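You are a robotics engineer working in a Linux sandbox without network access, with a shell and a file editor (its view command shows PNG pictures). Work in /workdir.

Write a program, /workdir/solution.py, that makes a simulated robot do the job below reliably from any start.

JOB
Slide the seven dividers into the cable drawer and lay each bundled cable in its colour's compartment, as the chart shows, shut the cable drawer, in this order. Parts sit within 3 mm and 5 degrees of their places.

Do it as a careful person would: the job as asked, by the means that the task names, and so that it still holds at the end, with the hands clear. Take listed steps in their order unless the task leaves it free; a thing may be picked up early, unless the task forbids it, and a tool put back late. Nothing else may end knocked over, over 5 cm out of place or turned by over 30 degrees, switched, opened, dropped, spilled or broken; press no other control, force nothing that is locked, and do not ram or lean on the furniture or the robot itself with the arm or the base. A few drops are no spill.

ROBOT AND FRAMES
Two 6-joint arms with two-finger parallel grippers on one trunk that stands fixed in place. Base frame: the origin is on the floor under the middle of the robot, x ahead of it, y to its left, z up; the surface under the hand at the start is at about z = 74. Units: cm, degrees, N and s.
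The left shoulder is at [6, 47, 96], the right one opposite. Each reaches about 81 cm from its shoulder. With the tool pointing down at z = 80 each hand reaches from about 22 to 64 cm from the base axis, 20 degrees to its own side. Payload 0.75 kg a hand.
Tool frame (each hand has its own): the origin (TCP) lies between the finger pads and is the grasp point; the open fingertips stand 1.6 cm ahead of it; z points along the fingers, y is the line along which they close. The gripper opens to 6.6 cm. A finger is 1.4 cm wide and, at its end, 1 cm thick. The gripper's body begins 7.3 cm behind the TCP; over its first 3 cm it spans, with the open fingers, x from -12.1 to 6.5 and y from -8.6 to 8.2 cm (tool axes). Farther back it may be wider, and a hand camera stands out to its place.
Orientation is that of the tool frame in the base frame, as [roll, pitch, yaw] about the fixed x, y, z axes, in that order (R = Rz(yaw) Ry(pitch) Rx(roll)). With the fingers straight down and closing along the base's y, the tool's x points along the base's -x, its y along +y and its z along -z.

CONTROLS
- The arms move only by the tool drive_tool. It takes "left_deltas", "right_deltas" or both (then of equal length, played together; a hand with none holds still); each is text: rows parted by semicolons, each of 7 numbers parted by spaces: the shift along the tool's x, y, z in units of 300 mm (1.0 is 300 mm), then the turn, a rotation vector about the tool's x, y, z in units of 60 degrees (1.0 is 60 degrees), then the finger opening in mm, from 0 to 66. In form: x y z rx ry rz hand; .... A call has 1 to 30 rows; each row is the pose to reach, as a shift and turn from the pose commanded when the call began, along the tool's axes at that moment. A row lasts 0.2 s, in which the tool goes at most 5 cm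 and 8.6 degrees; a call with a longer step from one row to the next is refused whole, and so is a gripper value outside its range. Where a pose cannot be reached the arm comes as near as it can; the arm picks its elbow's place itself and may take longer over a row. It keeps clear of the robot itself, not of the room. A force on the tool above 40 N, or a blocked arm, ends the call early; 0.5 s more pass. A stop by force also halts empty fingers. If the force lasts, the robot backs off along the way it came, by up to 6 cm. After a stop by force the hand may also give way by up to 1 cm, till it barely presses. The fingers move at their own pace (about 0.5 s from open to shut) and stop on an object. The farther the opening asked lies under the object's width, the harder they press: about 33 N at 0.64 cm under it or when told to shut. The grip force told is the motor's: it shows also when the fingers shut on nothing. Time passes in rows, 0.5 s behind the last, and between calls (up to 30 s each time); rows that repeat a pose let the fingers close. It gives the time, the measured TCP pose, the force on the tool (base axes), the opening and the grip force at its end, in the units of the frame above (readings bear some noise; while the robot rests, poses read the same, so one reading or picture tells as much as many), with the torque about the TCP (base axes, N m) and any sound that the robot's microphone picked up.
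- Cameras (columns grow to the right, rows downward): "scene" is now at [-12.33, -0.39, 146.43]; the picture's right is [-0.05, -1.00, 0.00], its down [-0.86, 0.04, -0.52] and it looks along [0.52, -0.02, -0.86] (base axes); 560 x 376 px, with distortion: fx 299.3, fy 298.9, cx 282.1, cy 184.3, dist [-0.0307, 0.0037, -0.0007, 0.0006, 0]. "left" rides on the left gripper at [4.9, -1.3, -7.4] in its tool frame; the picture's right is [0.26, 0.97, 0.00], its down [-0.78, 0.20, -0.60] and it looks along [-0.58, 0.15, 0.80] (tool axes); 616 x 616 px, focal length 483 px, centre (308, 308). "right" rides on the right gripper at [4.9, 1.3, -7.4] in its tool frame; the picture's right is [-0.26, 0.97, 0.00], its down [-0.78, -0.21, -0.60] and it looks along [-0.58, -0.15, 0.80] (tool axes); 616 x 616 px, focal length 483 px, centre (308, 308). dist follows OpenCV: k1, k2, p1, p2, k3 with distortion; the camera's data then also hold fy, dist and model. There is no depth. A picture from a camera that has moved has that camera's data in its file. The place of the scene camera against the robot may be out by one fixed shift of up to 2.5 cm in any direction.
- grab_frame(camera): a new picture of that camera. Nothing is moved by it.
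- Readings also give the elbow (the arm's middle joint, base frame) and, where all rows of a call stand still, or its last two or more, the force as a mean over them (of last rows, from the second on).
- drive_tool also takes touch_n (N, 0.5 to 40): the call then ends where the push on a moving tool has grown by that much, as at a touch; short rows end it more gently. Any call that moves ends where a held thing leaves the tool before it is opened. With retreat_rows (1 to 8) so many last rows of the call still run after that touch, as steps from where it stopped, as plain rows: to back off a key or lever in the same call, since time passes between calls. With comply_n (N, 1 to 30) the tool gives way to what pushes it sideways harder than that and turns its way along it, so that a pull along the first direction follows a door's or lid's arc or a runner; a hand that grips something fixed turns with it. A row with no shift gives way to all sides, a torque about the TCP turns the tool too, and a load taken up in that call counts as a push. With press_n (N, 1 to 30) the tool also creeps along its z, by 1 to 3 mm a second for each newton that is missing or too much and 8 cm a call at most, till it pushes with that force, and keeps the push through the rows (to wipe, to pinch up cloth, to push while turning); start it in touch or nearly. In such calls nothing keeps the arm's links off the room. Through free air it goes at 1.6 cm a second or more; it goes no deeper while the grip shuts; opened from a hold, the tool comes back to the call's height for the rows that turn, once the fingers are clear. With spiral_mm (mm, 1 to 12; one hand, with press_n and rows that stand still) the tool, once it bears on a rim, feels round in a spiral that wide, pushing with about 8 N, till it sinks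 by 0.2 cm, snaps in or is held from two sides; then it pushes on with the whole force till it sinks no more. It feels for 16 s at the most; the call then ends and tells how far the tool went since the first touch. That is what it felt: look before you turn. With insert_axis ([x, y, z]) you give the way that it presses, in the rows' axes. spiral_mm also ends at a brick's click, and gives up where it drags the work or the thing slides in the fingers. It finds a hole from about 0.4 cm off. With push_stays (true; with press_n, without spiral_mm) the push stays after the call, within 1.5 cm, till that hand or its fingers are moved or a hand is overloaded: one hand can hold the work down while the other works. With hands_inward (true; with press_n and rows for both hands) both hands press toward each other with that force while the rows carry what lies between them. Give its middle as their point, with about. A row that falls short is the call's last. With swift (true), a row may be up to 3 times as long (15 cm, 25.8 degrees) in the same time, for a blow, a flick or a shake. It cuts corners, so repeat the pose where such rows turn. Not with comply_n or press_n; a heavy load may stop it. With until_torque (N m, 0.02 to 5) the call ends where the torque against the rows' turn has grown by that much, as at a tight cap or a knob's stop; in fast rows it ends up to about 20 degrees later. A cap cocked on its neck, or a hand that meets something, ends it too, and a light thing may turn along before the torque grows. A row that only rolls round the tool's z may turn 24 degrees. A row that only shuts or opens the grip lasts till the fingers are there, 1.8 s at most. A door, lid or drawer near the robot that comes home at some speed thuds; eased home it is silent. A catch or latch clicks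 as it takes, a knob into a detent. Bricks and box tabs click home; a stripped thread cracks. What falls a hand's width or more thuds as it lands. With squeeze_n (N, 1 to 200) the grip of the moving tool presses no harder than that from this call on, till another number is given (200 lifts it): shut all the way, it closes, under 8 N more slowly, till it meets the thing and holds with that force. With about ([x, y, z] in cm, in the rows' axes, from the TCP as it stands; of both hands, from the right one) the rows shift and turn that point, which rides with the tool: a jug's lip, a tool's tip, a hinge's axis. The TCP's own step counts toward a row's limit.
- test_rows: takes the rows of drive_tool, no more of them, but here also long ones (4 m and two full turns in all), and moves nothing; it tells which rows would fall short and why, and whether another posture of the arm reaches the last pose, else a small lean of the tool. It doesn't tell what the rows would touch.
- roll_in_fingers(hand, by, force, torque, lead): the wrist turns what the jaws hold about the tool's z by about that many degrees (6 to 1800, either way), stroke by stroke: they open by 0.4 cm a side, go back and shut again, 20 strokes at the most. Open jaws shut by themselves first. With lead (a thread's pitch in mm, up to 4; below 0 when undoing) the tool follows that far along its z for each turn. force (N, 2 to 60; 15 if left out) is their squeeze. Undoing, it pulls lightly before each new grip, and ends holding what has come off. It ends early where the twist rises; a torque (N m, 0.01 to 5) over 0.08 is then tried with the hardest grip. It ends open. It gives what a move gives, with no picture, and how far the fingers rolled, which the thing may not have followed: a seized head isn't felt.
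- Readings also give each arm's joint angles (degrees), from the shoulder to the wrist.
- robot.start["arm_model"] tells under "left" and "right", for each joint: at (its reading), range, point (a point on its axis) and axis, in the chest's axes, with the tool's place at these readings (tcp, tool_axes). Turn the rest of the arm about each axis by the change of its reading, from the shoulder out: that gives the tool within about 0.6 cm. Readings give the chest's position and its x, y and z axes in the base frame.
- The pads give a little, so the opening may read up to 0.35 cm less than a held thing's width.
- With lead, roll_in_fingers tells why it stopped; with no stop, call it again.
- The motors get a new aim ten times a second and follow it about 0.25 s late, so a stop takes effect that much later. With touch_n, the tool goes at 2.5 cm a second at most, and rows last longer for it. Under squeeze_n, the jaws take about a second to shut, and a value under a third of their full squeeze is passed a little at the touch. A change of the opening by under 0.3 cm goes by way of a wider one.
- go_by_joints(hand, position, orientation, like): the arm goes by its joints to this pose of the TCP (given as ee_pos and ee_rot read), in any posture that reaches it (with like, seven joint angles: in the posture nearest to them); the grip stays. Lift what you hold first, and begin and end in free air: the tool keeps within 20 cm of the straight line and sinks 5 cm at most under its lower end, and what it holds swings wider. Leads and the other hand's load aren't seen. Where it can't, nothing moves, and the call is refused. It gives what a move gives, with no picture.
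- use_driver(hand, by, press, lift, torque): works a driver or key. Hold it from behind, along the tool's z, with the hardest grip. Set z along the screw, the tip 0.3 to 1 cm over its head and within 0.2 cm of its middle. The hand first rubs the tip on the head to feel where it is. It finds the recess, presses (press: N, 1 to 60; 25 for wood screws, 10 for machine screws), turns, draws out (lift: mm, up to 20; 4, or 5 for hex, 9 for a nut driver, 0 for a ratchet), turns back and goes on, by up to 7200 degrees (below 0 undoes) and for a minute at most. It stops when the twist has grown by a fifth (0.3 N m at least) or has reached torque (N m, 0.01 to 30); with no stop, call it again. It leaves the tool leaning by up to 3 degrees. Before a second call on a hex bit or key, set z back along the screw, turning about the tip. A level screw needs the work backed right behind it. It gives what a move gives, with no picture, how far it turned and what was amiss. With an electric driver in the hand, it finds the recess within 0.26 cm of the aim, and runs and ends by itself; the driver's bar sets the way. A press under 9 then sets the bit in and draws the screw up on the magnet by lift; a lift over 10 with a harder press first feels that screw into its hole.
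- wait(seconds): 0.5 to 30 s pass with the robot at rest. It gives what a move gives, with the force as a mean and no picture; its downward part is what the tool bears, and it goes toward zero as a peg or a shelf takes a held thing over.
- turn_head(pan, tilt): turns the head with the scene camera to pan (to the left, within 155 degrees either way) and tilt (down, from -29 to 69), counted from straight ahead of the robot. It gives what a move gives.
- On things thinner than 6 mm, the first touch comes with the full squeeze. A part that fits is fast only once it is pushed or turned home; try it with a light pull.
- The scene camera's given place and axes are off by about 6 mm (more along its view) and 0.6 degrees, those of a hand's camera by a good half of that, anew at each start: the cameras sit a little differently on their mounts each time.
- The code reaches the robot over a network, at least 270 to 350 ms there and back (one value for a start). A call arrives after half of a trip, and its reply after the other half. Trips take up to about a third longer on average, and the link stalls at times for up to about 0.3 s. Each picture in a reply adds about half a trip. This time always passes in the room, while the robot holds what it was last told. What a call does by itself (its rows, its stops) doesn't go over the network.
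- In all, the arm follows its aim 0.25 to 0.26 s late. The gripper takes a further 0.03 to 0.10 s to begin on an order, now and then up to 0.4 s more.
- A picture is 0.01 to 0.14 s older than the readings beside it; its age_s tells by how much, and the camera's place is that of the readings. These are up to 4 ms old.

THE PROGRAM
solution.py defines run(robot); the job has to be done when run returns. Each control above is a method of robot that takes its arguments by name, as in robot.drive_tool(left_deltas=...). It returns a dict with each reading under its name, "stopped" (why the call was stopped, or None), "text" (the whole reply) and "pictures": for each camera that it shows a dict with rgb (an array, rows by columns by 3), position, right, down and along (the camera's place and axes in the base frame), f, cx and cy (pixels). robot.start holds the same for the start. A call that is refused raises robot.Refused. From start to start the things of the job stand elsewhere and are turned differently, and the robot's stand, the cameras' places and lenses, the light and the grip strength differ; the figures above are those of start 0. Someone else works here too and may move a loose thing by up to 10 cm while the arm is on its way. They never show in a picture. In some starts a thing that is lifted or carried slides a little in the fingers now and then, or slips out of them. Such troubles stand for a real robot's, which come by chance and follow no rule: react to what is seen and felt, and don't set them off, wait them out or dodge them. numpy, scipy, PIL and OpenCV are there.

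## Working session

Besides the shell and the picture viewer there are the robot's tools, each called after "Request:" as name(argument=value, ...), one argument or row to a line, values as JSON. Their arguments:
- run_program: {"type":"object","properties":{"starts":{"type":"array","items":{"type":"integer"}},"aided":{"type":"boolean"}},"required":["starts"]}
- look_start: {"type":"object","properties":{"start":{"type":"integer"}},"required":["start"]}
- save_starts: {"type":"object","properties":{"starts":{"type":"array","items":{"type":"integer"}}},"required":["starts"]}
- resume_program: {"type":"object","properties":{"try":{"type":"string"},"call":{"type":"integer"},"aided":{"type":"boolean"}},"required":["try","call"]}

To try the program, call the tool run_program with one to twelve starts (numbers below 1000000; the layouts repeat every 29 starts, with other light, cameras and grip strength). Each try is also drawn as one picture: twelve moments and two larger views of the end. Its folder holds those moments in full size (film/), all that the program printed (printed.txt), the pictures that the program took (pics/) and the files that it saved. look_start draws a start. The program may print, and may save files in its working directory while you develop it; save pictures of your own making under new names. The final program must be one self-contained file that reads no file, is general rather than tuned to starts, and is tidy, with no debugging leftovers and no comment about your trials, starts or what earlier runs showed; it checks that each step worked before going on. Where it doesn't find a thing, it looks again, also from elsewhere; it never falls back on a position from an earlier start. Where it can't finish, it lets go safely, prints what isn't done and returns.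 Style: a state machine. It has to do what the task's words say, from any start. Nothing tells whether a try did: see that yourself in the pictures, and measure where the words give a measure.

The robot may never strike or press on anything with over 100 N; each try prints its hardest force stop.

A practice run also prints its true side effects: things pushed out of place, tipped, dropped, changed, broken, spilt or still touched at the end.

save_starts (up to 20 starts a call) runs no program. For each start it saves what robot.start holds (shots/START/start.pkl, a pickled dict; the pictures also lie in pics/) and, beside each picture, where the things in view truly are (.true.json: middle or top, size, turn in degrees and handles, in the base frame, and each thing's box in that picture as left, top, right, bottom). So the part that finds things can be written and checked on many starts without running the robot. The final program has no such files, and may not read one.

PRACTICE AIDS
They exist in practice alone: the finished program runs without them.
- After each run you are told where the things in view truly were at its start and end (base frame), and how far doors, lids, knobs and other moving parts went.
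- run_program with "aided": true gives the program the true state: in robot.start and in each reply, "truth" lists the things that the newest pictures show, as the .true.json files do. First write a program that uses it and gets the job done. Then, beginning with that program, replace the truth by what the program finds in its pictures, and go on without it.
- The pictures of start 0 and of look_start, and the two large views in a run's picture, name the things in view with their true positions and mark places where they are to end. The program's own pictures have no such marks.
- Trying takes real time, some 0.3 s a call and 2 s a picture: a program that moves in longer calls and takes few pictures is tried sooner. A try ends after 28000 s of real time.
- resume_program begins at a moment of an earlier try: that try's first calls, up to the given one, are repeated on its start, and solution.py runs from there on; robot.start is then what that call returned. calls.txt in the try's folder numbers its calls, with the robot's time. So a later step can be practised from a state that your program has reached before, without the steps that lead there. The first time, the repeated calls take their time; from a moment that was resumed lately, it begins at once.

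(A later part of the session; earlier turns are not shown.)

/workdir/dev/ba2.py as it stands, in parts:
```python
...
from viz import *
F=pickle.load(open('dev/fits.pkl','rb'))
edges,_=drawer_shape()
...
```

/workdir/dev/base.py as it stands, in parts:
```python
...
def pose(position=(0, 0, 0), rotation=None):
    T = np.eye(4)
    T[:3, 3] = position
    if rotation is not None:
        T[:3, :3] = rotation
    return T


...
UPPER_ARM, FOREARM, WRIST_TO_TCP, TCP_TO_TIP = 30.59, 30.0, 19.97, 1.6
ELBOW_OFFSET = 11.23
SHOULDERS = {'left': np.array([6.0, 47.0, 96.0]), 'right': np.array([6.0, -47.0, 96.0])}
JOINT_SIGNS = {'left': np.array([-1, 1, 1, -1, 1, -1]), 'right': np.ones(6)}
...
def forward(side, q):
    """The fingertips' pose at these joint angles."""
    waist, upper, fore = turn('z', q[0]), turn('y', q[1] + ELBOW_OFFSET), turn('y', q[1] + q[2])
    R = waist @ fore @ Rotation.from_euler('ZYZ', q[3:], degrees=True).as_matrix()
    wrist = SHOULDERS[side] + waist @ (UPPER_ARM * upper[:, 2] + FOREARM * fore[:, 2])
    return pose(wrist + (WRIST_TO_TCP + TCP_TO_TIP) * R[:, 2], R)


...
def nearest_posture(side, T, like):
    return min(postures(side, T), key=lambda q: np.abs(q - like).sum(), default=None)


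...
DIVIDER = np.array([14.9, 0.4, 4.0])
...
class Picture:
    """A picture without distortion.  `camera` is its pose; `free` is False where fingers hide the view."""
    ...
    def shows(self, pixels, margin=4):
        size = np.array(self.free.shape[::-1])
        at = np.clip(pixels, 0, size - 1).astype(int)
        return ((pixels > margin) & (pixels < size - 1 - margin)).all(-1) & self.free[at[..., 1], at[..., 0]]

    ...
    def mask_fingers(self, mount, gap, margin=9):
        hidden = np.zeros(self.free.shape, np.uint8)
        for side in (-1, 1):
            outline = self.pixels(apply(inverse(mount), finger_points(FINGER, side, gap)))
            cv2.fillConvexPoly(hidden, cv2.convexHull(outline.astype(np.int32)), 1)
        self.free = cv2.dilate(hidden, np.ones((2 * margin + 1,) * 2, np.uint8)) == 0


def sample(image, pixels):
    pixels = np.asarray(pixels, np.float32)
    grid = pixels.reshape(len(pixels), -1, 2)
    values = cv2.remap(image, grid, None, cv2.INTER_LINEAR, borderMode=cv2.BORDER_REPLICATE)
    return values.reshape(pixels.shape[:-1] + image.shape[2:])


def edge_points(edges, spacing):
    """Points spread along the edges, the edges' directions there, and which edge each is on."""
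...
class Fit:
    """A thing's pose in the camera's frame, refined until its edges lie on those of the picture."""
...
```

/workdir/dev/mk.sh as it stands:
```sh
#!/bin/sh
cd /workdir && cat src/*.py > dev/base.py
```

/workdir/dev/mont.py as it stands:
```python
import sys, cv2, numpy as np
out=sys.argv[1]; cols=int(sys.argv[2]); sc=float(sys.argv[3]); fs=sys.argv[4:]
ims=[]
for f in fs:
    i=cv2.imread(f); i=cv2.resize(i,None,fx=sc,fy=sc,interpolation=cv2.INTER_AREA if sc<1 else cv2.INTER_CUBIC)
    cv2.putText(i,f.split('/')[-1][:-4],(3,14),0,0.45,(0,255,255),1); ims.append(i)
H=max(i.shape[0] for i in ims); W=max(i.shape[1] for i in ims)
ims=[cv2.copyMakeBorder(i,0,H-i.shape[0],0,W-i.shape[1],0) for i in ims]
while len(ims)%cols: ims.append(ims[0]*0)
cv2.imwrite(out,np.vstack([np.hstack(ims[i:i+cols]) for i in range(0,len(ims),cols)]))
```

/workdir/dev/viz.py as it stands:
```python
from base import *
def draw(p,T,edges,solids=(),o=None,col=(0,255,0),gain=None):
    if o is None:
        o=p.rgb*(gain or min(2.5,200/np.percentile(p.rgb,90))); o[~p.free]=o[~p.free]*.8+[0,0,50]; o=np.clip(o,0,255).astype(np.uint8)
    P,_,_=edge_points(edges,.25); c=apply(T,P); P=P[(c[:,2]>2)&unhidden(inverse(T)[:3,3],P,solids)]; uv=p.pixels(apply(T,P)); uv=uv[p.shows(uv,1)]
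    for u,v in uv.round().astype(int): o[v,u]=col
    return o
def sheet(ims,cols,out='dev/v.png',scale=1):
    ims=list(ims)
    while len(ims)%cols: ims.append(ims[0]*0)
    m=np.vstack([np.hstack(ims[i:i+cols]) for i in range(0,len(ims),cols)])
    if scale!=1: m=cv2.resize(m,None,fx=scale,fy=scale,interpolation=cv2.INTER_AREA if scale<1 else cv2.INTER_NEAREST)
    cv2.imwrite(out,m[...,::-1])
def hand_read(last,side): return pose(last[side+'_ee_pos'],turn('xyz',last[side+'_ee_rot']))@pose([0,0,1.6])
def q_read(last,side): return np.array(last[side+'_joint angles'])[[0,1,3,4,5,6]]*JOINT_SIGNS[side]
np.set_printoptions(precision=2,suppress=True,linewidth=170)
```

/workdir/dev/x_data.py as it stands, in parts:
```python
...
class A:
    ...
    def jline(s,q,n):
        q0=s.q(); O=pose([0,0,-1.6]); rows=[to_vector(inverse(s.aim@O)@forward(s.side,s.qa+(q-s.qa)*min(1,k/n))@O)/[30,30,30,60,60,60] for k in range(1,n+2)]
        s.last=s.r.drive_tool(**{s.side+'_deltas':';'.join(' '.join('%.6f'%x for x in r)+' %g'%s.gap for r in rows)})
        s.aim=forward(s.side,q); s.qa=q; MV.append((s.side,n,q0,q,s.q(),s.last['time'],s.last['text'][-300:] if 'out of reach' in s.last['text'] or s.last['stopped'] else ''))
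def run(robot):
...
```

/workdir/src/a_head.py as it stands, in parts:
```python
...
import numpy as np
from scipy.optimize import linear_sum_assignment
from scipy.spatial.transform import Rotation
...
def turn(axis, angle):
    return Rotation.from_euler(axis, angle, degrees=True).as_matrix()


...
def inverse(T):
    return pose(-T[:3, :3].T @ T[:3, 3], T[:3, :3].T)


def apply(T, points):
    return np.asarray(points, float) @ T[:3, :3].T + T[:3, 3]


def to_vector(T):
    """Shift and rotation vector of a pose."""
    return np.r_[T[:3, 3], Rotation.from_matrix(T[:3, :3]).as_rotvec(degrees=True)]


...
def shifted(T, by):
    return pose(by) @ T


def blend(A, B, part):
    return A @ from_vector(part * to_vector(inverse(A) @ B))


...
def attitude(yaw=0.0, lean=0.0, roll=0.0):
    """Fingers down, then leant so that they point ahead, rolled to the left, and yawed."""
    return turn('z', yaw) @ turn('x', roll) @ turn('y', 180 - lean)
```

Request:
run_program(
  starts=[29,30,31],
)

```text
start 29: the program ran to its end; ended at 50 s after 26 calls; force stops 0; side effects: none; picture: runs/008_start29/film.png
truly, at the start (base frame, cm): divider middle [35.3, -31.3, 76.6], turned -68.0 degrees; divider middle [36.5, -34.1, 76.6], turned -68.0 degrees; divider middle [37.7, -37.0, 76.6], turned -68.0 degrees; divider middle [38.9, -39.9, 76.6], turned -68.0 degrees; divider middle [40.0, -42.7, 76.6], turned -68.0 degrees; divider middle [41.2, -45.6, 76.6], turned -68.0 degrees; divider middle [42.4, -48.5, 76.6], turned -68.0 degrees; bundled cable middle [43.8, -2.3, 75.1], turned 103.0 degrees; bundled cable middle [37.0, -24.3, 75.1], turned 7.0 degrees; bundled cable middle [33.8, 38.1, 75.1], turned -102.0 degrees; bundled cable middle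 [36.1, -15.2, 75.1], turned 168.0 degrees; bundled cable middle [36.0, 8.8, 75.1], turned -168.0 degrees; bundled cable middle [42.5, 22.6, 75.1], turned -152.0 degrees; bundled cable middle [29.9, -2.6, 75.1], turned -70.0 degrees; bundled cable middle [45.7, 41.1, 75.1], turned 167.0 degrees; cable drawer middle [53.4, -6.5, 77.1], slid to 17.0 (shut 0.0, open 17.0)
truly, at the end (base frame, cm): divider middle [35.3, -31.3, 76.6], turned -68.0 degrees; divider middle [36.5, -34.1, 76.6], turned -68.0 degrees; divider middle [37.7, -37.0, 76.6], turned -68.0 degrees; divider middle [38.9, -39.9, 76.6], turned -68.0 degrees; divider middle [40.0, -42.7, 76.6], turned -68.0 degrees; divider middle [41.2, -45.6, 76.6], turned -68.0 degrees; divider middle [42.4, -48.5, 76.6], turned -68.0 degrees; bundled cable middle [43.8, -2.3, 75.1], turned 103.0 degrees; bundled cable middle [37.0, -24.3, 75.1], turned 7.0 degrees; bundled cable middle [33.8, 38.1, 75.1], turned -102.0 degrees; bundled cable middle [36.1, -15.2, 75.1], turned 168.0 degrees; bundled cable middle [36.0, 8.8, 75.1], turned -168.0 degrees; bundled cable middle [42.5, 22.6, 75.1], turned -152.0 degrees; bundled cable middle [29.9, -2.6, 75.1], turned -70.0 degrees; bundled cable middle [45.7, 41.1, 75.1], turned 167.0 degrees; cable drawer middle [53.4, -6.5, 77.1], slid to 17.0 (shut 0.0, open 17.0)
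truly, parts that move: cable drawer slides from 0 (shut) to 170 (open) mm: 170 at the start, 170 to 170 on the way, 170 at the end
[]

start 30: the program ran to its end; ended at 47 s after 26 calls; force stops 0; side effects: none; picture: runs/008_start30/film.png
truly, at the start (base frame, cm): divider middle [40.6, -40.8, 76.6], turned -114.0 degrees; divider middle [39.4, -43.6, 76.6], turned -114.0 degrees; divider middle [38.1, -46.4, 76.6], turned -114.0 degrees; divider middle [36.9, -49.3, 76.6], turned -114.0 degrees; divider middle [35.6, -52.1, 76.6], turned -114.0 degrees; divider middle [34.4, -54.9, 76.6], turned -114.0 degrees; divider middle [33.1, -57.8, 76.6], turned -114.0 degrees; bundled cable middle [31.6, -6.9, 75.1], turned -160.0 degrees; bundled cable middle [34.1, -33.4, 75.1], turned 179.0 degrees; bundled cable middle [39.0, 34.7, 75.1], turned -146.0 degrees; bundled cable middle [28.8, -16.8, 75.1], turned -90.0 degrees; bundled cable middle [43.7, -5.5, 75.1], turned -101.0 degrees; bundled cable middle [34.8, 21.2, 75.1], turned -93.0 degrees; bundled cable middle [37.7, -15.0, 75.1], turned -173.0 degrees; bundled cable middle [27.4, 7.4, 75.1], turned 71.0 degrees; cable drawer middle [53.4, -16.5, 77.1], slid to 17.0 (shut 0.0, open 17.0)
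truly, at the end (base frame, cm): divider middle [40.6, -40.8, 76.6], turned -114.0 degrees; divider middle [39.4, -43.6, 76.6], turned -114.0 degrees; divider middle [38.1, -46.4, 76.6], turned -114.0 degrees; divider middle [36.9, -49.3, 76.6], turned -114.0 degrees; divider middle [35.6, -52.1, 76.6], turned -114.0 degrees; divider middle [34.4, -54.9, 76.6], turned -114.0 degrees; divider middle [33.1, -57.8, 76.6], turned -114.0 degrees; bundled cable middle [31.6, -6.9, 75.1], turned -160.0 degrees; bundled cable middle [34.1, -33.4, 75.1], turned 179.0 degrees; bundled cable middle [39.0, 34.7, 75.1], turned -146.0 degrees; bundled cable middle [28.8, -16.8, 75.1], turned -90.0 degrees; bundled cable middle [43.7, -5.5, 75.1], turned -101.0 degrees; bundled cable middle [34.8, 21.2, 75.1], turned -93.0 degrees; bundled cable middle [37.7, -15.0, 75.1], turned -173.0 degrees; bundled cable middle [27.4, 7.4, 75.1], turned 71.0 degrees; cable drawer middle [53.4, -16.5, 77.1], slid to 17.0 (shut 0.0, open 17.0)
truly, parts that move: cable drawer slides from 0 (shut) to 170 (open) mm: 170 at the start, 170 to 170 on the way, 170 at the end
[]

start 31: the program ran to its end; ended at 48 s after 26 calls; force stops 0; side effects: none; picture: runs/008_start31/film.png
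truly, at the start (base frame, cm): divider middle [36.4, -31.4, 76.6], turned -82.0 degrees; divider middle [36.8, -34.5, 76.6], turned -82.0 degrees; divider middle [37.3, -37.5, 76.6], turned -82.0 degrees; divider middle [37.8, -40.6, 76.6], turned -82.0 degrees; divider middle [38.2, -43.7, 76.6], turned -82.0 degrees; divider middle [38.7, -46.7, 76.6], turned -82.0 degrees; divider middle [39.1, -49.8, 76.6], turned -82.0 degrees; bundled cable middle [38.7, -5.6, 75.1], turned -167.0 degrees; bundled cable middle [38.6, -21.6, 75.1], turned -17.0 degrees; bundled cable middle [38.3, 29.7, 75.1], turned 7.0 degrees; bundled cable middle [35.4, -11.5, 75.1], turned -177.0 degrees; bundled cable middle [40.2, 5.5, 75.1], turned -21.0 degrees; bundled cable middle [29.2, 12.8, 75.1], turned 82.0 degrees; bundled cable middle [39.7, 18.7, 75.1], turned -58.0 degrees; bundled cable middle [45.2, 40.2, 75.1], turned 158.0 degrees; cable drawer middle [53.4, -6.5, 77.1], slid to 17.0 (shut 0.0, open 17.0)
truly, at the end (base frame, cm): divider middle [36.4, -31.4, 76.6], turned -82.0 degrees; divider middle [36.8, -34.5, 76.6], turned -82.0 degrees; divider middle [37.3, -37.5, 76.6], turned -82.0 degrees; divider middle [37.8, -40.6, 76.6], turned -82.0 degrees; divider middle [38.2, -43.7, 76.6], turned -82.0 degrees; divider middle [38.7, -46.7, 76.6], turned -82.0 degrees; divider middle [39.1, -49.8, 76.6], turned -82.0 degrees; bundled cable middle [38.7, -5.6, 75.1], turned -167.0 degrees; bundled cable middle [38.6, -21.6, 75.1], turned -17.0 degrees; bundled cable middle [38.3, 29.7, 75.1], turned 7.0 degrees; bundled cable middle [35.4, -11.5, 75.1], turned -177.0 degrees; bundled cable middle [40.2, 5.5, 75.1], turned -21.0 degrees; bundled cable middle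 [29.2, 12.8, 75.1], turned 82.0 degrees; bundled cable middle [39.7, 18.7, 75.1], turned -58.0 degrees; bundled cable middle [45.2, 40.2, 75.1], turned 158.0 degrees; cable drawer middle [53.4, -6.5, 77.1], slid to 17.0 (shut 0.0, open 17.0)
truly, parts that move: cable drawer slides from 0 (shut) to 170 (open) mm: 170 at the start, 170 to 170 on the way, 170 at the end
[]
```

```bash
cd /workdir && cat > dev/t_lag.py <<'E'
import sys,pickle,glob; sys.path.insert(0,'dev')
from viz import *
R=[]
for fn in sorted(glob.glob('runs/008_*/log.pkl')):
    _,MV=pickle.load(open(fn,'rb'))
    for side,kind,q0,qa,qr,t,txt in MV:
        H=forward(side,qa); g=H[:3,3]-13*H[:3,2]-SHOULDERS[side]; r=np.cos(np.radians(qa[0]))*g[0]+np.sin(np.radians(qa[0]))*g[1]; el=UPPER_ARM*np.sin(np.radians(qa[1]+ELBOW_OFFSET))
        R.append((fn[-10:-8],side[0],kind,r,r-el,el,qr-q0,qr-qa,qa))
for x in R[:26]: print(x[0],x[1],x[2],'%.0f %.0f'%x[3:5],x[6].round(1),x[7].round(1))
for j in range(6):
    S=[x for x in R if x[2]!='jump' and abs(x[6][j])>.25]; e=np.array([x[7][j] for x in S]); s=-np.sign([x[6][j] for x in S]); sd=np.array([1 if x[1]=='r' else -1 for x in S])
    if j==1: t=np.array([[x[5],x[4]] for x in S])/30; X=np.c_[t,s[:,None]*t,s,np.ones(len(s))]
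    elif j==2: t=np.array([x[4] for x in S])/30; X=np.c_[t,s*t,s,np.ones(len(s))]
    else:
        def tq(x):
            q=x[8]; H=lambda q:(forward('right',q)@pose([0,0,-13]))[2,3]; return -(H(q+1e-3*np.eye(6)[j])-H(q))/np.radians(1e-3)/8
        t=np.array([tq(x) for x in S]); X=np.c_[t,s,np.ones(len(s))]
    b=np.linalg.lstsq(X,e,rcond=None)[0]; r=e-X@b; print(j+1,len(e),b,r.std().round(2),[np.mean((r*s)[[x[0]==k for x in S]]).round(2) for k in('29','30','31')])
E
python dev/t_lag.py; python dev/mont.py dev/m.png 2 1.6 runs/008_start{29,30,31}/pics/004_scene.png
```

```text
29 l jump 16 30 [ 47.2 -67.   70.7  -0.1  -4.1  47. ] [-0.3  0.5 -0.2 -0.2  0.3 -0.2]
29 r jump 16 30 [-31.2 -36.2  35.4  -0.1   0.2 -31. ] [ 0.3  0.4  0.  -0.1 -0.1  0.2]
29 r jump 60 32 [ 47.9  92.9 -88.3 -37.3 -16.8  65.1] [ 0.1  0.7  0.3  0.5  0.7 -0.6]
29 r 2 60 32 [ 0.5 -0.1 -0.8 -1.2 -1.8 -0.3] [-0.1  2.2  0.7  0.3  0.2  0.2]
29 r 2 60 32 [ 0.1 -0.4  0.  -0.4 -0.2  1.9] [-0.1  1.8  0.9  0.3 -0.2  0.1]
29 r 3 60 32 [-1.2  0.1 -1.3  0.6  0.9  0.3] [ 0.2  1.8 -0.1  0.3  0.4 -0.2]
29 r 6 60 32 [-0.1  2.4  3.2 -0.4 -0.4 -1.9] [0.2 0.4 0.3 0.4 0.1 0.1]
29 r jump 53 29 [ 19.7 -14.1  26.2  -1.2   5.3  28.6] [ 0.2  2.1  0.1  0.4 -0.5 -0.4]
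29 r 6 53 29 [ 0.4 -1.9  1.6  1.1 -0.7  1. ] [-0.1  2.   0.3  0.  -0.1 -0.2]
29 r 6 53 28 [ 0.1  2.1  0.  -0.2 -0.4 -1.9] [-0.1  0.5  0.5  0.5 -0.1 -0.1]
29 r 3 52 29 [ 0.  -2.5 -0.1 -2.3  2.5  2.3] [ 0.2  2.2  0.4  0.4 -0.2 -0.1]
29 r 6 53 29 [-1.5  0.  -0.1 -0.1 -1.8 -1.9] [ 0.2  2.1  0.3  0.3 -0.   0.3]
29 r jump 16 30 [-66.2 -78.2  59.5  41.4  13.5 -93.5] [-0.   0.7 -0.1 -0.1 -0.  -0.1]
29 l jump 48 30 [-64.1  62.9 -41.6  19.4 -28.2 -63.5] [-0.1  0.3  0.9 -0.5  0.3  0.2]
29 l 3 49 31 [ 0.8 -0.2 -1.6  1.3 -0.9 -0.7] [-0.1  1.9  0.9 -0.5  0.3  0.3]
29 l 6 48 30 [ 0.   0.   1.7 -1.9  1.4  1.7] [ 0.   1.4 -0.1 -0.  -0.1 -0.1]
29 l 6 48 29 [-1.6  2.9  0.6 -0.2  0.4 -0.1] [ 0.1  0.5 -0.3 -0.3  0.3  0. ]
29 l 2 48 31 [ 1.6 -3.6 -2.1  0.1 -1.8 -2. ] [ 0.   1.9  0.7 -0.3  0.4  0.4]
29 l jump 27 25 [ 19.7 -32.   55.9  32.6 -14.2 -33.4] [-0.   1.1 -0.3 -0.7  0.2  0.6]
29 l 6 26 24 [ 0.6  0.4  1.6 -0.2 -1.5  0.6] [-0.   0.1 -0.  -0.1  0.  -0. ]
29 l 6 26 26 [ 0.  -2.6  0.5  1.4  0.1  0.3] [ 0.   1.1 -0.2 -0.6 -0.   0.3]
29 l 6 26 24 [-1.   2.4  0.3 -1.2  0.  -0.6] [ 0.3 -0.   0.6  0.  -0.1 -0. ]
29 l 3 26 24 [ 1.4  0.8 -0.2  1.7  2.4  0.3] [ 0.1  0.1  0.8 -0.5 -0.3  0.3]
29 l jump 16 30 [ 42.6 -31.  -13.9 -52.6  41.8  97.3] [-0.3  0.5  1.   0.2 -0.2 -0.3]
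30 l jump 16 30 [ 50.7 -85.   91.7   0.   -6.7  50.5] [-0.4  0.6 -0.1 -0.   0.4 -0.2]
30 r jump 16 30 [-14.1 -20.6  19.6   0.1   0.8 -14.2] [ 0.2  0.5 -0.2  0.3 -0.  -0. ]
1 33 [-9610272.69        0.14        0.01] 0.11 [np.float64(-0.04), np.float64(0.02), np.float64(0.02)]
2 36 [0.78 0.57 0.37 0.13 0.39 0.02] 0.13 [np.float64(-0.01), np.float64(-0.01), np.float64(0.02)]
3 33 [-1.21 -0.99  1.34  1.58] 0.22 [np.float64(-0.04), np.float64(0.06), np.float64(-0.03)]
4 35 [ 0.52  0.1  -0.02] 0.24 [np.float64(0.05), np.float64(0.02), np.float64(-0.08)]
5 36 [0.58 0.15 0.03] 0.17 [np.float64(-0.11), np.float64(0.04), np.float64(0.08)]
6 43 [6.96e+08 5.55e-02 1.60e-02] 0.28 [np.float64(0.01), np.float64(-0.07), np.float64(0.05)][ WARN:0@0.029] global loadsave.cpp:275 findDecoder imread_('runs/008_start29/pics/004_scene.png'): can't open/read file: check file path/integrity
Traceback (most recent call last):
  File "/workdir/dev/mont.py", line 5, in <module>
    i=cv2.imread(f); i=cv2.resize(i,None,fx=sc,fy=sc,interpolation=cv2.INTER_AREA if sc<1 else cv2.INTER_CUBIC)
                       ~~~~~~~~~~^^^^^^^^^^^^^^^^^^^^^^^^^^^^^^^^^^^^^^^^^^^^^^^^^^^^^^^^^^^^^^^^^^^^^^^^^^^^^^
cv2.error: OpenCV(4.12.0) /io/opencv/modules/imgproc/src/resize.cpp:4208: error: (-215:Assertion failed) !ssize.empty() in function 'resize'
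```

View /workdir/dev/m.png

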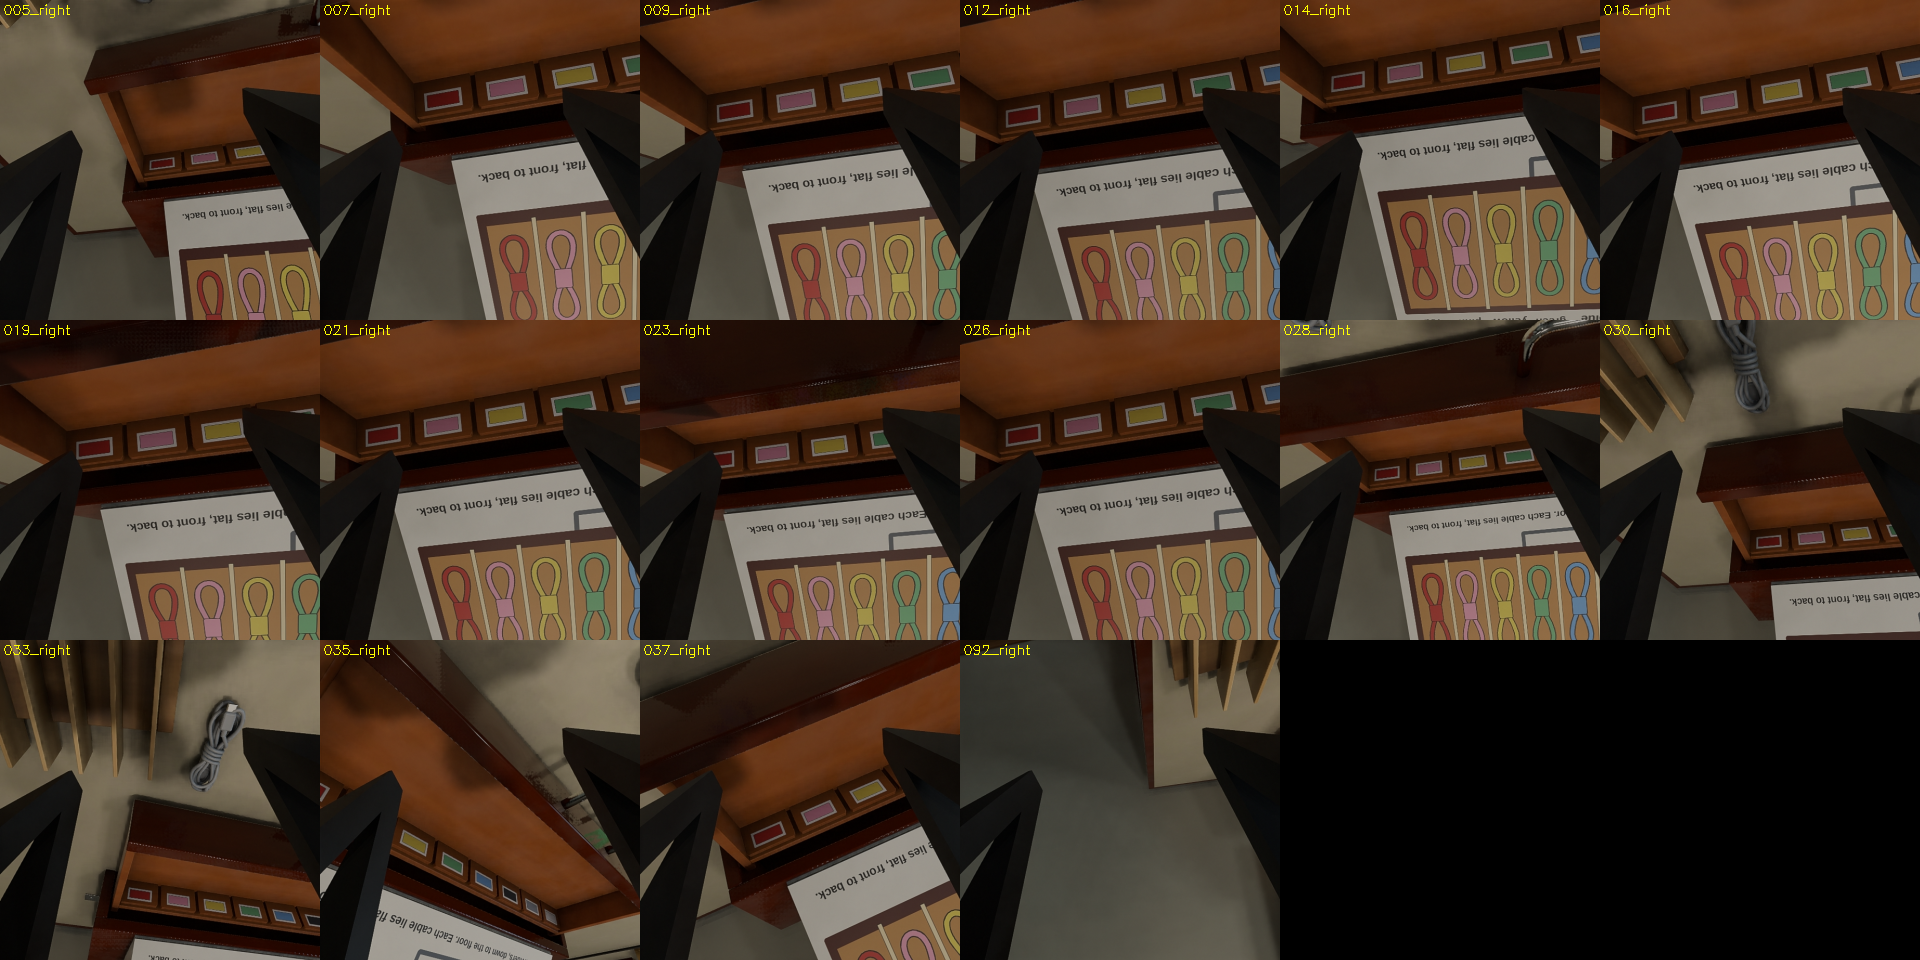

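```bash
cd /workdir && ls runs/008_start29/pics/ && python - <<'E'
import pickle,numpy as np
np.set_printoptions(precision=2,suppress=True,linewidth=200)
for s,side in((0,'right'),(9,'left')):
    ST,D=pickle.load(open(f'runs/007_start{s}/st.pkl','rb')); S=ST[side]
    qa=np.array([x[0] for x in S]); qr=np.array([x[1] for x in S]); e=qr-qa
    for j in(3,4,5):
        o=np.argsort(qa[:,j]); d=np.diff(e[o,j]); same=np.where(abs(np.diff(qa,axis=0)).sum(1)<.9)[0]
        print(side,j+1,'sd',e[:,j].std().round(2),'sorted-diff sd/√2',(d.std()/1.414).round(2),'small steps: d aim',np.diff(qa[:,j])[same],'d read',np.diff(qr[:,j])[same])
E
python dev/mont.py dev/m.png 2 1.6 runs/008_start{29,30,31}/pics/00[3-9]_scene.png
```

```text
000_left.json
000_left.png
000_right.json
000_right.png
000_scene.json
000_scene.png
005_scene.json
005_scene.png
right 4 sd 0.27 sorted-diff sd/√2 0.24 small steps: d aim [ 0.19  0.1  -0.14 -0.11] d read [ 0.1  0.   0.3 -0.6]
right 5 sd 0.2 sorted-diff sd/√2 0.2 small steps: d aim [ 0.09 -0.05 -0.11 -0.09] d read [0.  0.  0.1 0. ]
right 6 sd 0.28 sorted-diff sd/√2 0.27 small steps: d aim [ 0.22  0.28 -0.09 -0.07] d read [ 0.   0.6 -0.5  0.4]
left 4 sd 0.22 sorted-diff sd/√2 0.21 small steps: d aim [-0.15  0.11 -0.29] d read [ 0.2 -0.1 -0.6]
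left 5 sd 0.19 sorted-diff sd/√2 0.17 small steps: d aim [ 0.01 -0.01 -0.01] d read [ 0.  -0.1  0. ]
left 6 sd 0.25 sorted-diff sd/√2 0.26 small steps: d aim [ 0.05  0.1  -0.  ] d read [-0.2  0.   0.5]
```

View /workdir/dev/m.png

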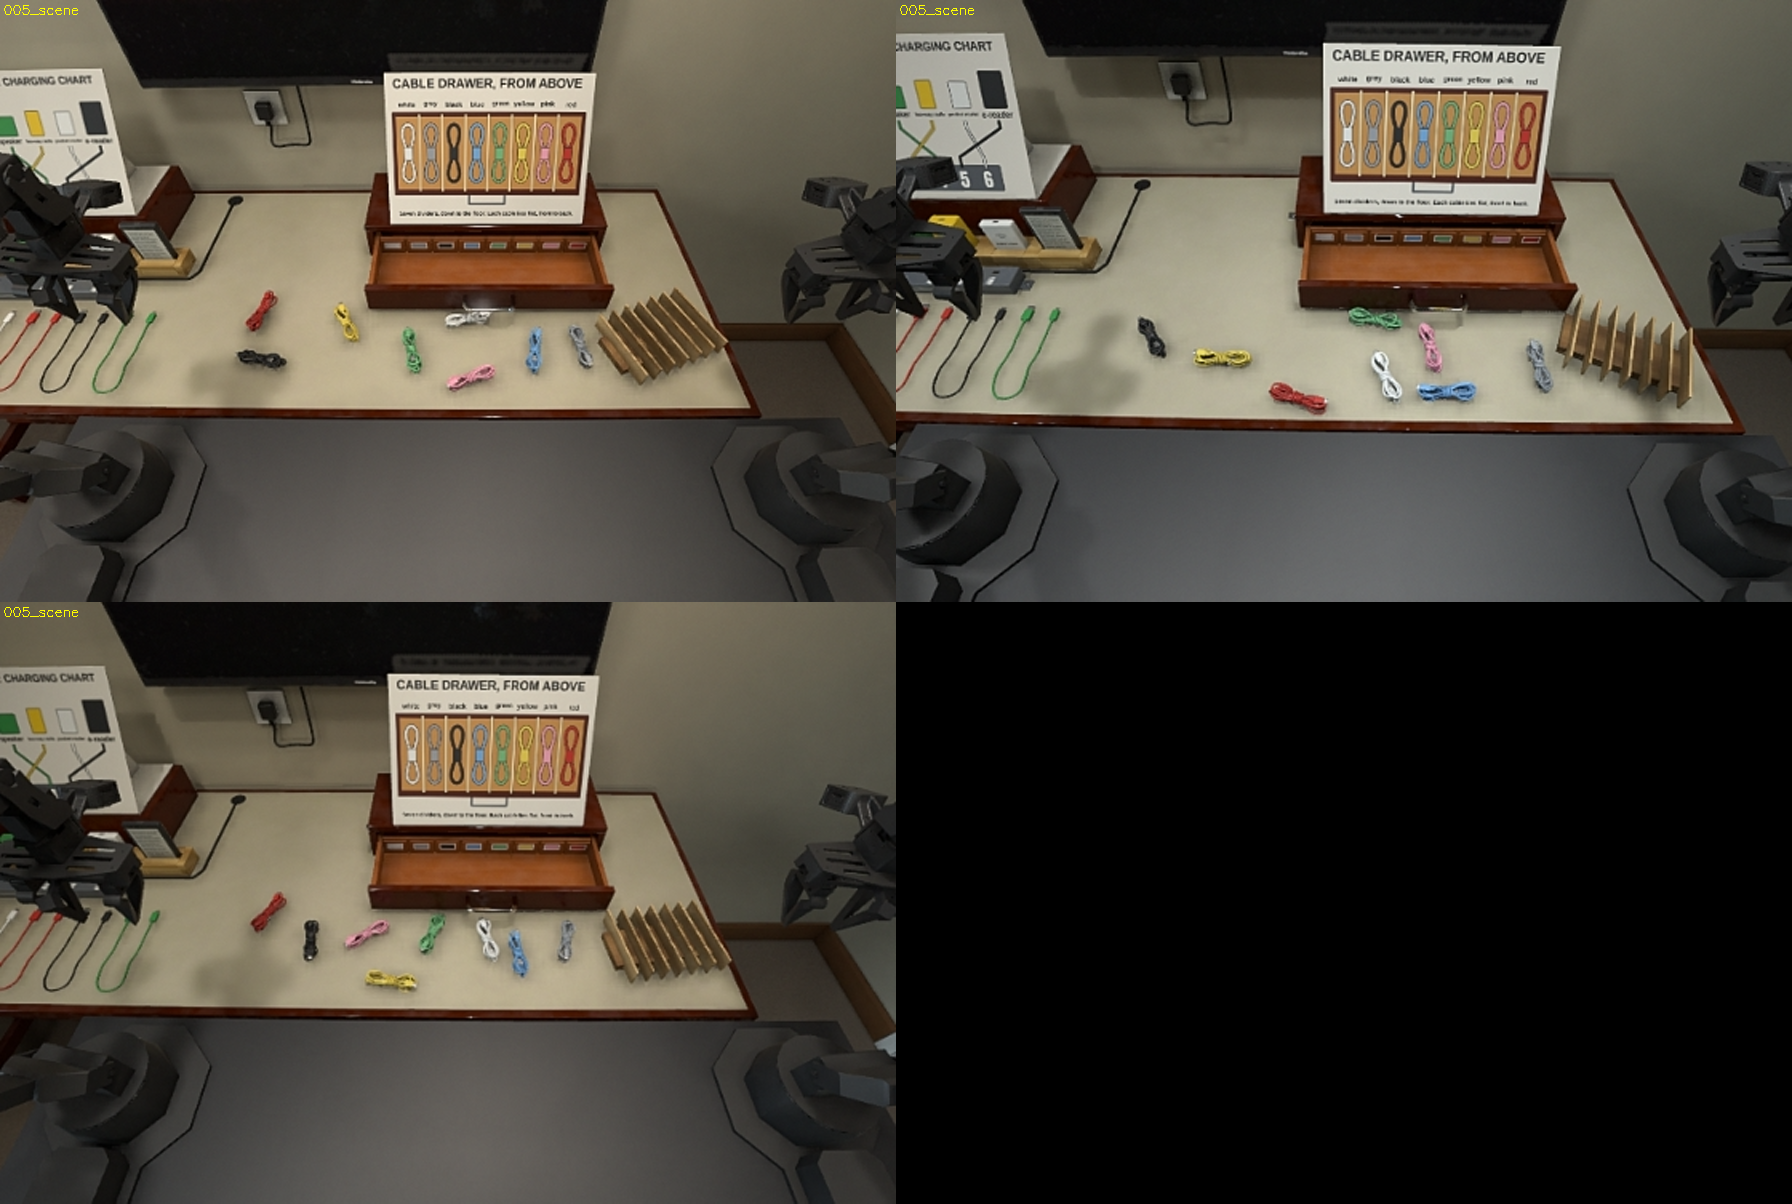

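```bash
cd /workdir && python - <<'E'
import pickle
L=pickle.load(open('/workdir/runs/004_start0/log.pkl','rb'))
for l in L:
    t=l['last']['text']; i=t.find('head pan'); 
    if len(t)-i>40: print(l['tag'],repr(t[i:i+600]),l['last']['stopped'])
E
cat runs/00[456]_start0/printed.txt | grep -i -E "reach|stopp|commanded" | cut -c1-500 | head
cat > src/g_arm.py <<'E'
# ------------------------------------------------------------------ the arms

OPEN, SHUT = 6.6, 0.0
TCP = pose([0, 0, -TCP_TO_TIP])
TIP_OFFSET = pose([0.4, 0, -0.1])


class Setback(Exception):
    """A step did not work as meant; the state machine decides what to do about it."""


class Arm:
    """One arm.  Its poses are in the world frame, once it has been calibrated against the drawer."""

    def __init__(self, robot, side):
        self.robot, self.side, self.sign = robot, side, 1 if side == 'left' else -1
        self.take(robot.start)
        self.read_mount = inverse(forward(side, self.joints)) @ Picture(robot.start['pictures'][side]).camera
        self.mount = inverse(TIP_OFFSET) @ self.read_mount
        self.offsets, self.shift = np.zeros(6), np.zeros(3)
        self.aim = forward(side, self.joints)
        self.target, self.sense, self.bias = self.joints, np.zeros(6), np.zeros((2, 6))
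        self.opening = OPEN

    def take(self, reply):
        """Note the readings of a reply."""
        self.reply = reply
        self.gap = reply[f'{self.side}_finger_gap']
        self.force = np.array(reply[f'{self.side}_force'])
        self.joints = np.delete(reply[f'{self.side}_joint angles'], 2) * JOINT_SIGNS[self.side]
        self.read = pose(reply[f'{self.side}_ee_pos'], turn('xyz', reply[f'{self.side}_ee_rot'])) @ inverse(TCP)
        self.refine_joints(self.read)

    def refine_joints(self, read):
        finer = nearest_posture(self.side, read, self.joints)
        if finer is not None and np.abs(finer - self.joints).max() < 2:
            self.joints = finer

    def pose_at(self, q):
        return shifted(forward(self.side, q + self.offsets), self.shift) @ TIP_OFFSET

    def postures(self, T):
        return [q - self.offsets for q in postures(self.side, shifted(T @ inverse(TIP_OFFSET), -self.shift))]

    def nearest(self, T, like):
        return min(self.postures(T), key=lambda q: np.abs(q - like).sum(), default=None)

    @property
    def pose(self):
        return self.pose_at(self.joints)

    def look(self):
        picture = Picture(self.robot.grab_frame(camera=self.side)['pictures'][self.side])
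        self.refine_joints(picture.camera @ inverse(self.read_mount))
        picture.joints, picture.camera = self.joints, self.pose @ self.mount
        picture.mask_fingers(self.mount, self.gap)
        return picture

    def calibrate(self, sightings):
        """Fit the joints' zero errors and the shoulder's place to (joint angles, true camera pose) pairs."""
        def misfit(x):
            self.offsets, self.shift = x[:6], x[6:]
            errors = [to_vector(inverse(self.pose_at(q)) @ camera @ inverse(self.mount)) for q, camera in sightings]
            return np.r_[(errors / np.repeat([0.15, 0.3], 3)).ravel(), x / [0.7, 0.7, 0.7, 3, 3, 3, 2, 2, 1]]

        misfit(least_squares(misfit, np.zeros(9), loss='soft_l1').x)

    def lag(self, q, sense):
        """How far gravity and friction leave each joint from its aim when it moves in this sense."""
        upper = UPPER_ARM * np.sin(np.radians(q[1] + ELBOW_OFFSET)) / 30
        weight = forward(self.side, q) @ [0, 0, -13, 1]
        fore = (weight[:3] - SHOULDERS[self.side]) @ turn('z', q[0])[:, 0] / 30 - upper
        load = 0.78 * upper + 0.57 * fore
        wrist = [forward(self.side, q)[2, 2] - forward(self.side, q + np.eye(6)[j])[2, 2] for j in (3, 4)]
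        sag = np.array([0, load, 0.37, 31 * wrist[0], 33 * wrist[1], 0])
        friction = np.array([0.15, 0.36 + 0.38 * abs(load), 0.36, 0.1, 0.13, 0.07])
        return sag - sense * friction + self.bias[(sense > 0).astype(int), range(6)]

    def line(self, start, goals, step=2.0):
        """Joint angles along straight lines through the goals, or None if the arm cannot follow them."""
        path, T = [start], self.pose_at(start)
        for goal in goals:
            v = to_vector(inverse(T) @ goal)
            count = int(np.ceil(max(np.linalg.norm(v[:3]) / step, np.linalg.norm(v[3:]) / 5, 0.1)))
            for k in range(1, count + 1):
                q = self.nearest(blend(T, goal, k / count), path[-1])
                if q is None or np.abs(q - path[-1]).max() > 35:
                    return None
                path.append(q)
            T = goal
        return path[1:]

    def move(self, *goals, opening=None, step=2.0, touching=False, **options):
        """Go in straight lines through the goals.  Returns whether the move ran to its end."""
        path = self.line(self.joints, goals, step)
        if path is None:
            raise Setback(f'the {self.side} arm cannot get there')
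        aims, turning = [], self.joints
        for q in path:
            moving = np.abs(q - turning) > [0.05, 0.1, 0.1, 0.15, 0.15, 0.15]
            self.sense, turning = np.where(moving, np.sign(q - turning), self.sense), np.where(moving, q, turning)
            aims.append(forward(self.side, q - self.lag(q, self.sense)))
        self.target = path[-1]
        finished = self.drive(aims + aims[-1:], opening, **options)
        if finished and not touching:
            error = np.clip(self.joints - self.target, -0.6, 0.6)
            self.bias[(self.sense > 0).astype(int), range(6)] += error * [0.6, 0.6, 0.6, 0.25, 0.25, 0.25]
        return finished

    def drive(self, aims, opening=None, **options):
        self.opening = self.opening if opening is None else opening
        for first in range(0, len(aims), 30):
            batch = aims[first:first + 30]
            rows = [to_vector(inverse(self.aim @ TCP) @ T @ TCP) / np.repeat([30, 60], 3) for T in batch]
            text = ';'.join(' '.join(f'{x:.6f}' for x in row) + f' {10 * self.opening:.1f}' for row in rows)
            self.take(self.robot.drive_tool(**{f'{self.side}_deltas': text}, **options))
            self.aim = batch[-1]
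            if self.reply['stopped'] or 'out of reach' in self.reply['text']:
                self.aim, self.bias = self.read, np.zeros((2, 6))
                return False
        return True

    def settle(self, goal, within=0.2, tries=3):
        """Go to the goal, correcting until the fingertips are within this distance of it."""
        for _ in range(tries):
            self.move(goal)
            if np.linalg.norm(self.pose[:3, 3] - goal[:3, 3]) < within:
                break

    def grip(self, opening, **options):
        self.drive([self.aim] * 3, opening, **options)

    def swing(self, q):
        """Go by the joints to this posture."""
        self.sense = np.sign(q - self.joints)
        self.bias = np.zeros((2, 6))
        aim = forward(self.side, q - self.lag(q, self.sense))
        self.take(self.robot.go_by_joints(
            hand=self.side, position=(aim @ TCP)[:3, 3].tolist(),
            orientation=Rotation.from_matrix(aim[:3, :3]).as_euler('xyz', degrees=True).tolist(),
            like=np.insert(q * JOINT_SIGNS[self.side], 2, 0).tolist()))
        self.aim, self.target = self.read if self.reply['stopped'] else aim, q


E
sed -i 's/from scipy.optimize import linear_sum_assignment/from scipy.optimize import least_squares, linear_sum_assignment/' src/a_head.py
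cat > src/f_divider.py <<'E'
# ------------------------------------------------------------------ seeing dividers

BEVEL = 0.04


def divider_edges(eye):
    """The edges of a divider that show from this place in its frame: its outline, then the creases."""
    facing = np.where(np.abs(eye) > DIVIDER / 2, np.sign(eye), 0)
    half = DIVIDER / 2 - [BEVEL, 0, BEVEL]
    outline, creases = [], []
    for along, a, b in ((0, 1, 2), (2, 0, 1), (1, 0, 2)):
        for sign_a in (-1, 1):
            for sign_b in (-1, 1):
                ends = np.zeros((2, 3))
                ends[:, along], ends[:, a], ends[:, b] = (-half[along], half[along]), sign_a * half[a], sign_b * half[b]
                faces = int(facing[a] == sign_a) + int(facing[b] == sign_b)
                if faces:
                    (outline if faces == 1 else creases).append(ends)
    return np.array(outline), np.array(creases).reshape(-1, 2, 3)


def outline_scores(picture, poses, edges, spacing=0.5, reach=2.0):
    """For each pose (thing to camera), the mean contrast across those parts of the edges that show."""
    points, directions, _ = edge_points(edges, spacing)
    scores = []
    for batch in np.array_split(poses, 1 + len(poses) // 1500):
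        rotations, origins = batch[:, :3, :3].transpose(0, 2, 1), batch[:, None, :3, 3]
        pixels = picture.pixels(points @ rotations + origins)
        across = (picture.pixels((points + 0.01 * directions) @ rotations + origins) - pixels)[..., ::-1] * [1, -1]
        across *= reach / (np.linalg.norm(across, axis=2, keepdims=True) + 1e-9)
        one, other = sample(picture.rgb, pixels + across), sample(picture.rgb, pixels - across)
        contrast = np.minimum(np.linalg.norm((one - other) / (one + other + 30), axis=2), 0.15)
        shown = picture.shows(pixels)
        scores.append((contrast * shown).sum(1) / np.maximum(shown.sum(1), 0.3 * len(points)))
    return np.concatenate(scores) / 0.15


def pose_grid(*ranges):
    """All small motions whose shifts and turns are drawn from these six lists."""
    v = np.stack(np.meshgrid(*ranges, indexing='ij'), -1).reshape(-1, 6).astype(float)
    grid = np.tile(np.eye(4), (len(v), 1, 1))
    grid[:, :3, :3], grid[:, :3, 3] = Rotation.from_rotvec(v[:, 3:], degrees=True).as_matrix(), v[:, :3]
    return grid


def span(limit, step):
    return np.arange(-round(limit / step), round(limit / step) + 1) * step


def fit_divider(picture, guess, grid, spread, about=np.eye(4), solids=()):
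    """A divider's pose in the world, and the fit, searched on a grid of motions of the frame `about` on it."""
    T = inverse(picture.camera) @ guess @ about
    outline, creases = divider_edges(inverse(inverse(picture.camera) @ guess)[:3, 3])
    outline, creases = apply(inverse(about), outline), apply(inverse(about), creases)
    poses = T @ grid
    scores = outline_scores(picture, poses, np.concatenate([outline, creases]), reach=3)
    fits = [Fit(picture, poses[k], outline, solids, spread, (6, 3, 2), T, spacing=0.12) for k in np.argsort(-scores)[:6]]
    fit = max(fits, key=lambda f: f.count)
    return picture.camera @ fit.T @ inverse(about), fit


E
dev/mk.sh
cat > dev/t_div.py <<'E'
import sys,pickle,time; sys.path.insert(0,'dev')
from viz import *
L=pickle.load(open('runs/006_start0/log.pkl','rb')); F=[f for f in pickle.load(open('dev/fits.pkl','rb')) if f['s']==0 and f['side']=='right']
class RB: start=pickle.load(open('shots/0/start.pkl','rb'))
a=Arm(RB,'right'); print(a.read_mount[:3,3]); a.mount=F[0]['M']
a.calibrate([(f['q'],f['D']@inverse(f['T'])) for f in F if f['tag'] in(0,12,13,14)]); print(a.offsets,a.shift)
ims=[]
for l in L:
    if l['cam']!='right': continue
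    a.take(l['last']); p=Picture(l['pic']); a.refine_joints(p.camera@inverse(a.read_mount)); p.camera=a.pose@a.mount; p.mask_fingers(a.mount,a.gap,5)
    t=l['truth'] if isinstance(l['truth'],list) else l['truth']['things']; t=min([x for x in t if x['name']=='divider'],key=lambda x:np.linalg.norm(np.array(x['centre'])-a.pose[:3,3]-[3,0,0]))
    G=pose(t['centre'],turn('z',t['yaw']+90)); t0=time.time()
    if a.gap<1:
        G=a.pose@pose(rotation=attitude(0,40).T)@pose([3.7,0,-1]); ab=inverse(G)@a.pose
        T,f=fit_divider(p,G,pose_grid(span(1.2,.1),[0],span(1.2,.1),span(1.5,.75),span(4,2),[0]),[1,.05,1,1.5,3,.5],ab)
        print('  in hand',to_vector(inverse(G)@T),to_vector(inverse(ab)@inverse(G)@T@ab))
    else: T,f=fit_divider(p,G,pose_grid(span(2.4,.3),span(1.5,.08),span(.6,.3),[0],[0],span(4,1)),[3,2,1,1.5,.7,4])
    print(a.gap,t['centre'],t['yaw']+90,t['tilt'],T[:3,3],Rotation.from_matrix(T[:3,:3]).as_euler('xyz',degrees=True),f.count,round(f.share,2),np.sqrt(np.diag(f.covariance)),round(time.time()-t0,2))
    C=inverse(p.camera)@T; ims.append(draw(p,C,divider_edges(inverse(C)[:3,3])[0])[:420,130:450])
sheet(ims,4,scale=1.4)
E
python dev/t_div.py
```

```text
 'head pan, tilt: [-2.6, 58.9]\nstops so far: 1, the hardest at 40 N\nstopped in row 3 (right hand): the force on the tool passed its limit at 40 N (the readings are from after the stop); the commanded pose is now the measured one' stopped in row 3 (right hand): the force on the tool passed its limit at 40 N (the readings are from after the stop); the commanded pose is now the measured one
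 'head pan, tilt: [-2.6, 58.9]\nstops so far: 1, the hardest at 40 N' None
 'head pan, tilt: [-2.6, 58.9]\nstops so far: 1, the hardest at 40 N' None
 'head pan, tilt: [-2.6, 58.9]\nstops so far: 1, the hardest at 40 N' None
dict_keys(['stopped', 'text', 'time', 'left_ee_pos', 'left_ee_rot', 'left_force', 'left_torque', 'left_finger_gap', 'left_grip_force', 'left_joint angles', 'left_elbow', 'right_ee_pos', 'right_ee_rot', 'right_force', 'right_torque', 'right_finger_gap', 'right_grip_force', 'right_joint angles', 'right_elbow', "left joints allow a turn about the tool's z of", 'chest position', 'chest axes', 'head pan, tilt', 'truth', 'pictures'])
dict_keys(['stopped', 'text', 'taken', 'truth', 'pictures'])
move right [ 32. -40.  88.] err [10.1  -0.42 -6.22] [ -1.5 -43.3   3.8] F [-1.5, -1.2, -0.8] stopped in row 3 (right hand): the force on the tool passed its limit at 40 N (the readings are from after the stop); the commanded pose is now the measured one [] t 30.6
right hand would fall short: row 2 (row 2: joint 2 at its end (1 is at the shoulder); short by 3.1 cm and 0.0 degrees; no clear posture reaches the last pose from here; it does with the tool turned by [28.0, 0.0, 11.0] degrees about the base axes)
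[ 4.77  1.28 -8.93]
[ 0.45 -0.15 -0.13 -2.05 -0.67 -3.63] [-1.22  0.43  0.32]
2.03 [35.3, -31.3, 76.6] 22.0 0 [ 36.38 -30.57  76.  ] [ 0.26  0.44 21.35] 166 0.97 [0.59 0.04 0.36 0.27 0.65 0.08] 2.23
2.03 [35.3, -31.3, 76.6] 22.0 0 [ 34.87 -30.79  77.26] [ 0.22 -1.44 22.44] 259 0.88 [0.05 0.01 0.04 0.1  0.17 0.04] 2.39
2.03 [35.3, -31.3, 76.6] 22.0 0 [ 34.79 -30.78  77.34] [-0.03 -1.31 22.62] 291 0.93 [0.03 0.   0.02 0.06 0.09 0.02] 2.42
  in hand [ 1.23  0.03  0.11  0.82 -4.97  0.04] [-0.75  0.01  0.91 -0.65 -4.97  0.49]
0.26 [35.3, -31.3, 76.6] 23.0 0 [ 34.84 -30.76  77.4 ] [-0.26 -1.54 23.13] 84 0.94 [0.08 0.05 0.36 0.18 1.47 0.43] 1.17
  in hand [ 1.17 -0.    0.19  0.33 -4.02 -0.3 ] [-0.8   0.01  0.77 -0.06 -4.02  0.45]
0.26 [36.0, -31.3, 90.0] 22.0 3 [ 35.07 -31.26  90.54] [-2.05 -1.07 21.91] 88 1.0 [0.08 0.05 0.38 0.17 1.54 0.42] 1.24
  in hand [ 1.13 -0.01  0.23  0.27 -3.91 -0.36] [-0.8   0.01  0.7   0.02 -3.91  0.45]
0.26 [55.6, -6.5, 86.3] 0.0 3 [54.79 -6.39 87.18] [-0.27 -2.09 -0.3 ] 89 1.0 [0.08 0.05 0.37 0.16 1.57 0.42] 1.27
  in hand [ 1.11 -0.01  0.26  0.3  -4.2  -0.35] [-0.79  0.01  0.68 -0.01 -4.2   0.46]
0.26 [54.4, -6.5, 84.4] 1.0 3 [53.63 -6.42 85.34] [-0.01 -2.65  0.1 ] 87 1.0 [0.08 0.05 0.38 0.17 1.54 0.42] 1.27
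  in hand [ 1.12 -0.01  0.26  0.3  -4.12 -0.33] [-0.81  0.01  0.69 -0.01 -4.12  0.45]
0.26 [54.6, -6.5, 85.1] -1.0 3 [53.76 -6.37 86.05] [ 0.51 -2.77 -1.36] 86 1.0 [0.08 0.05 0.38 0.17 1.53 0.42] 1.21
```

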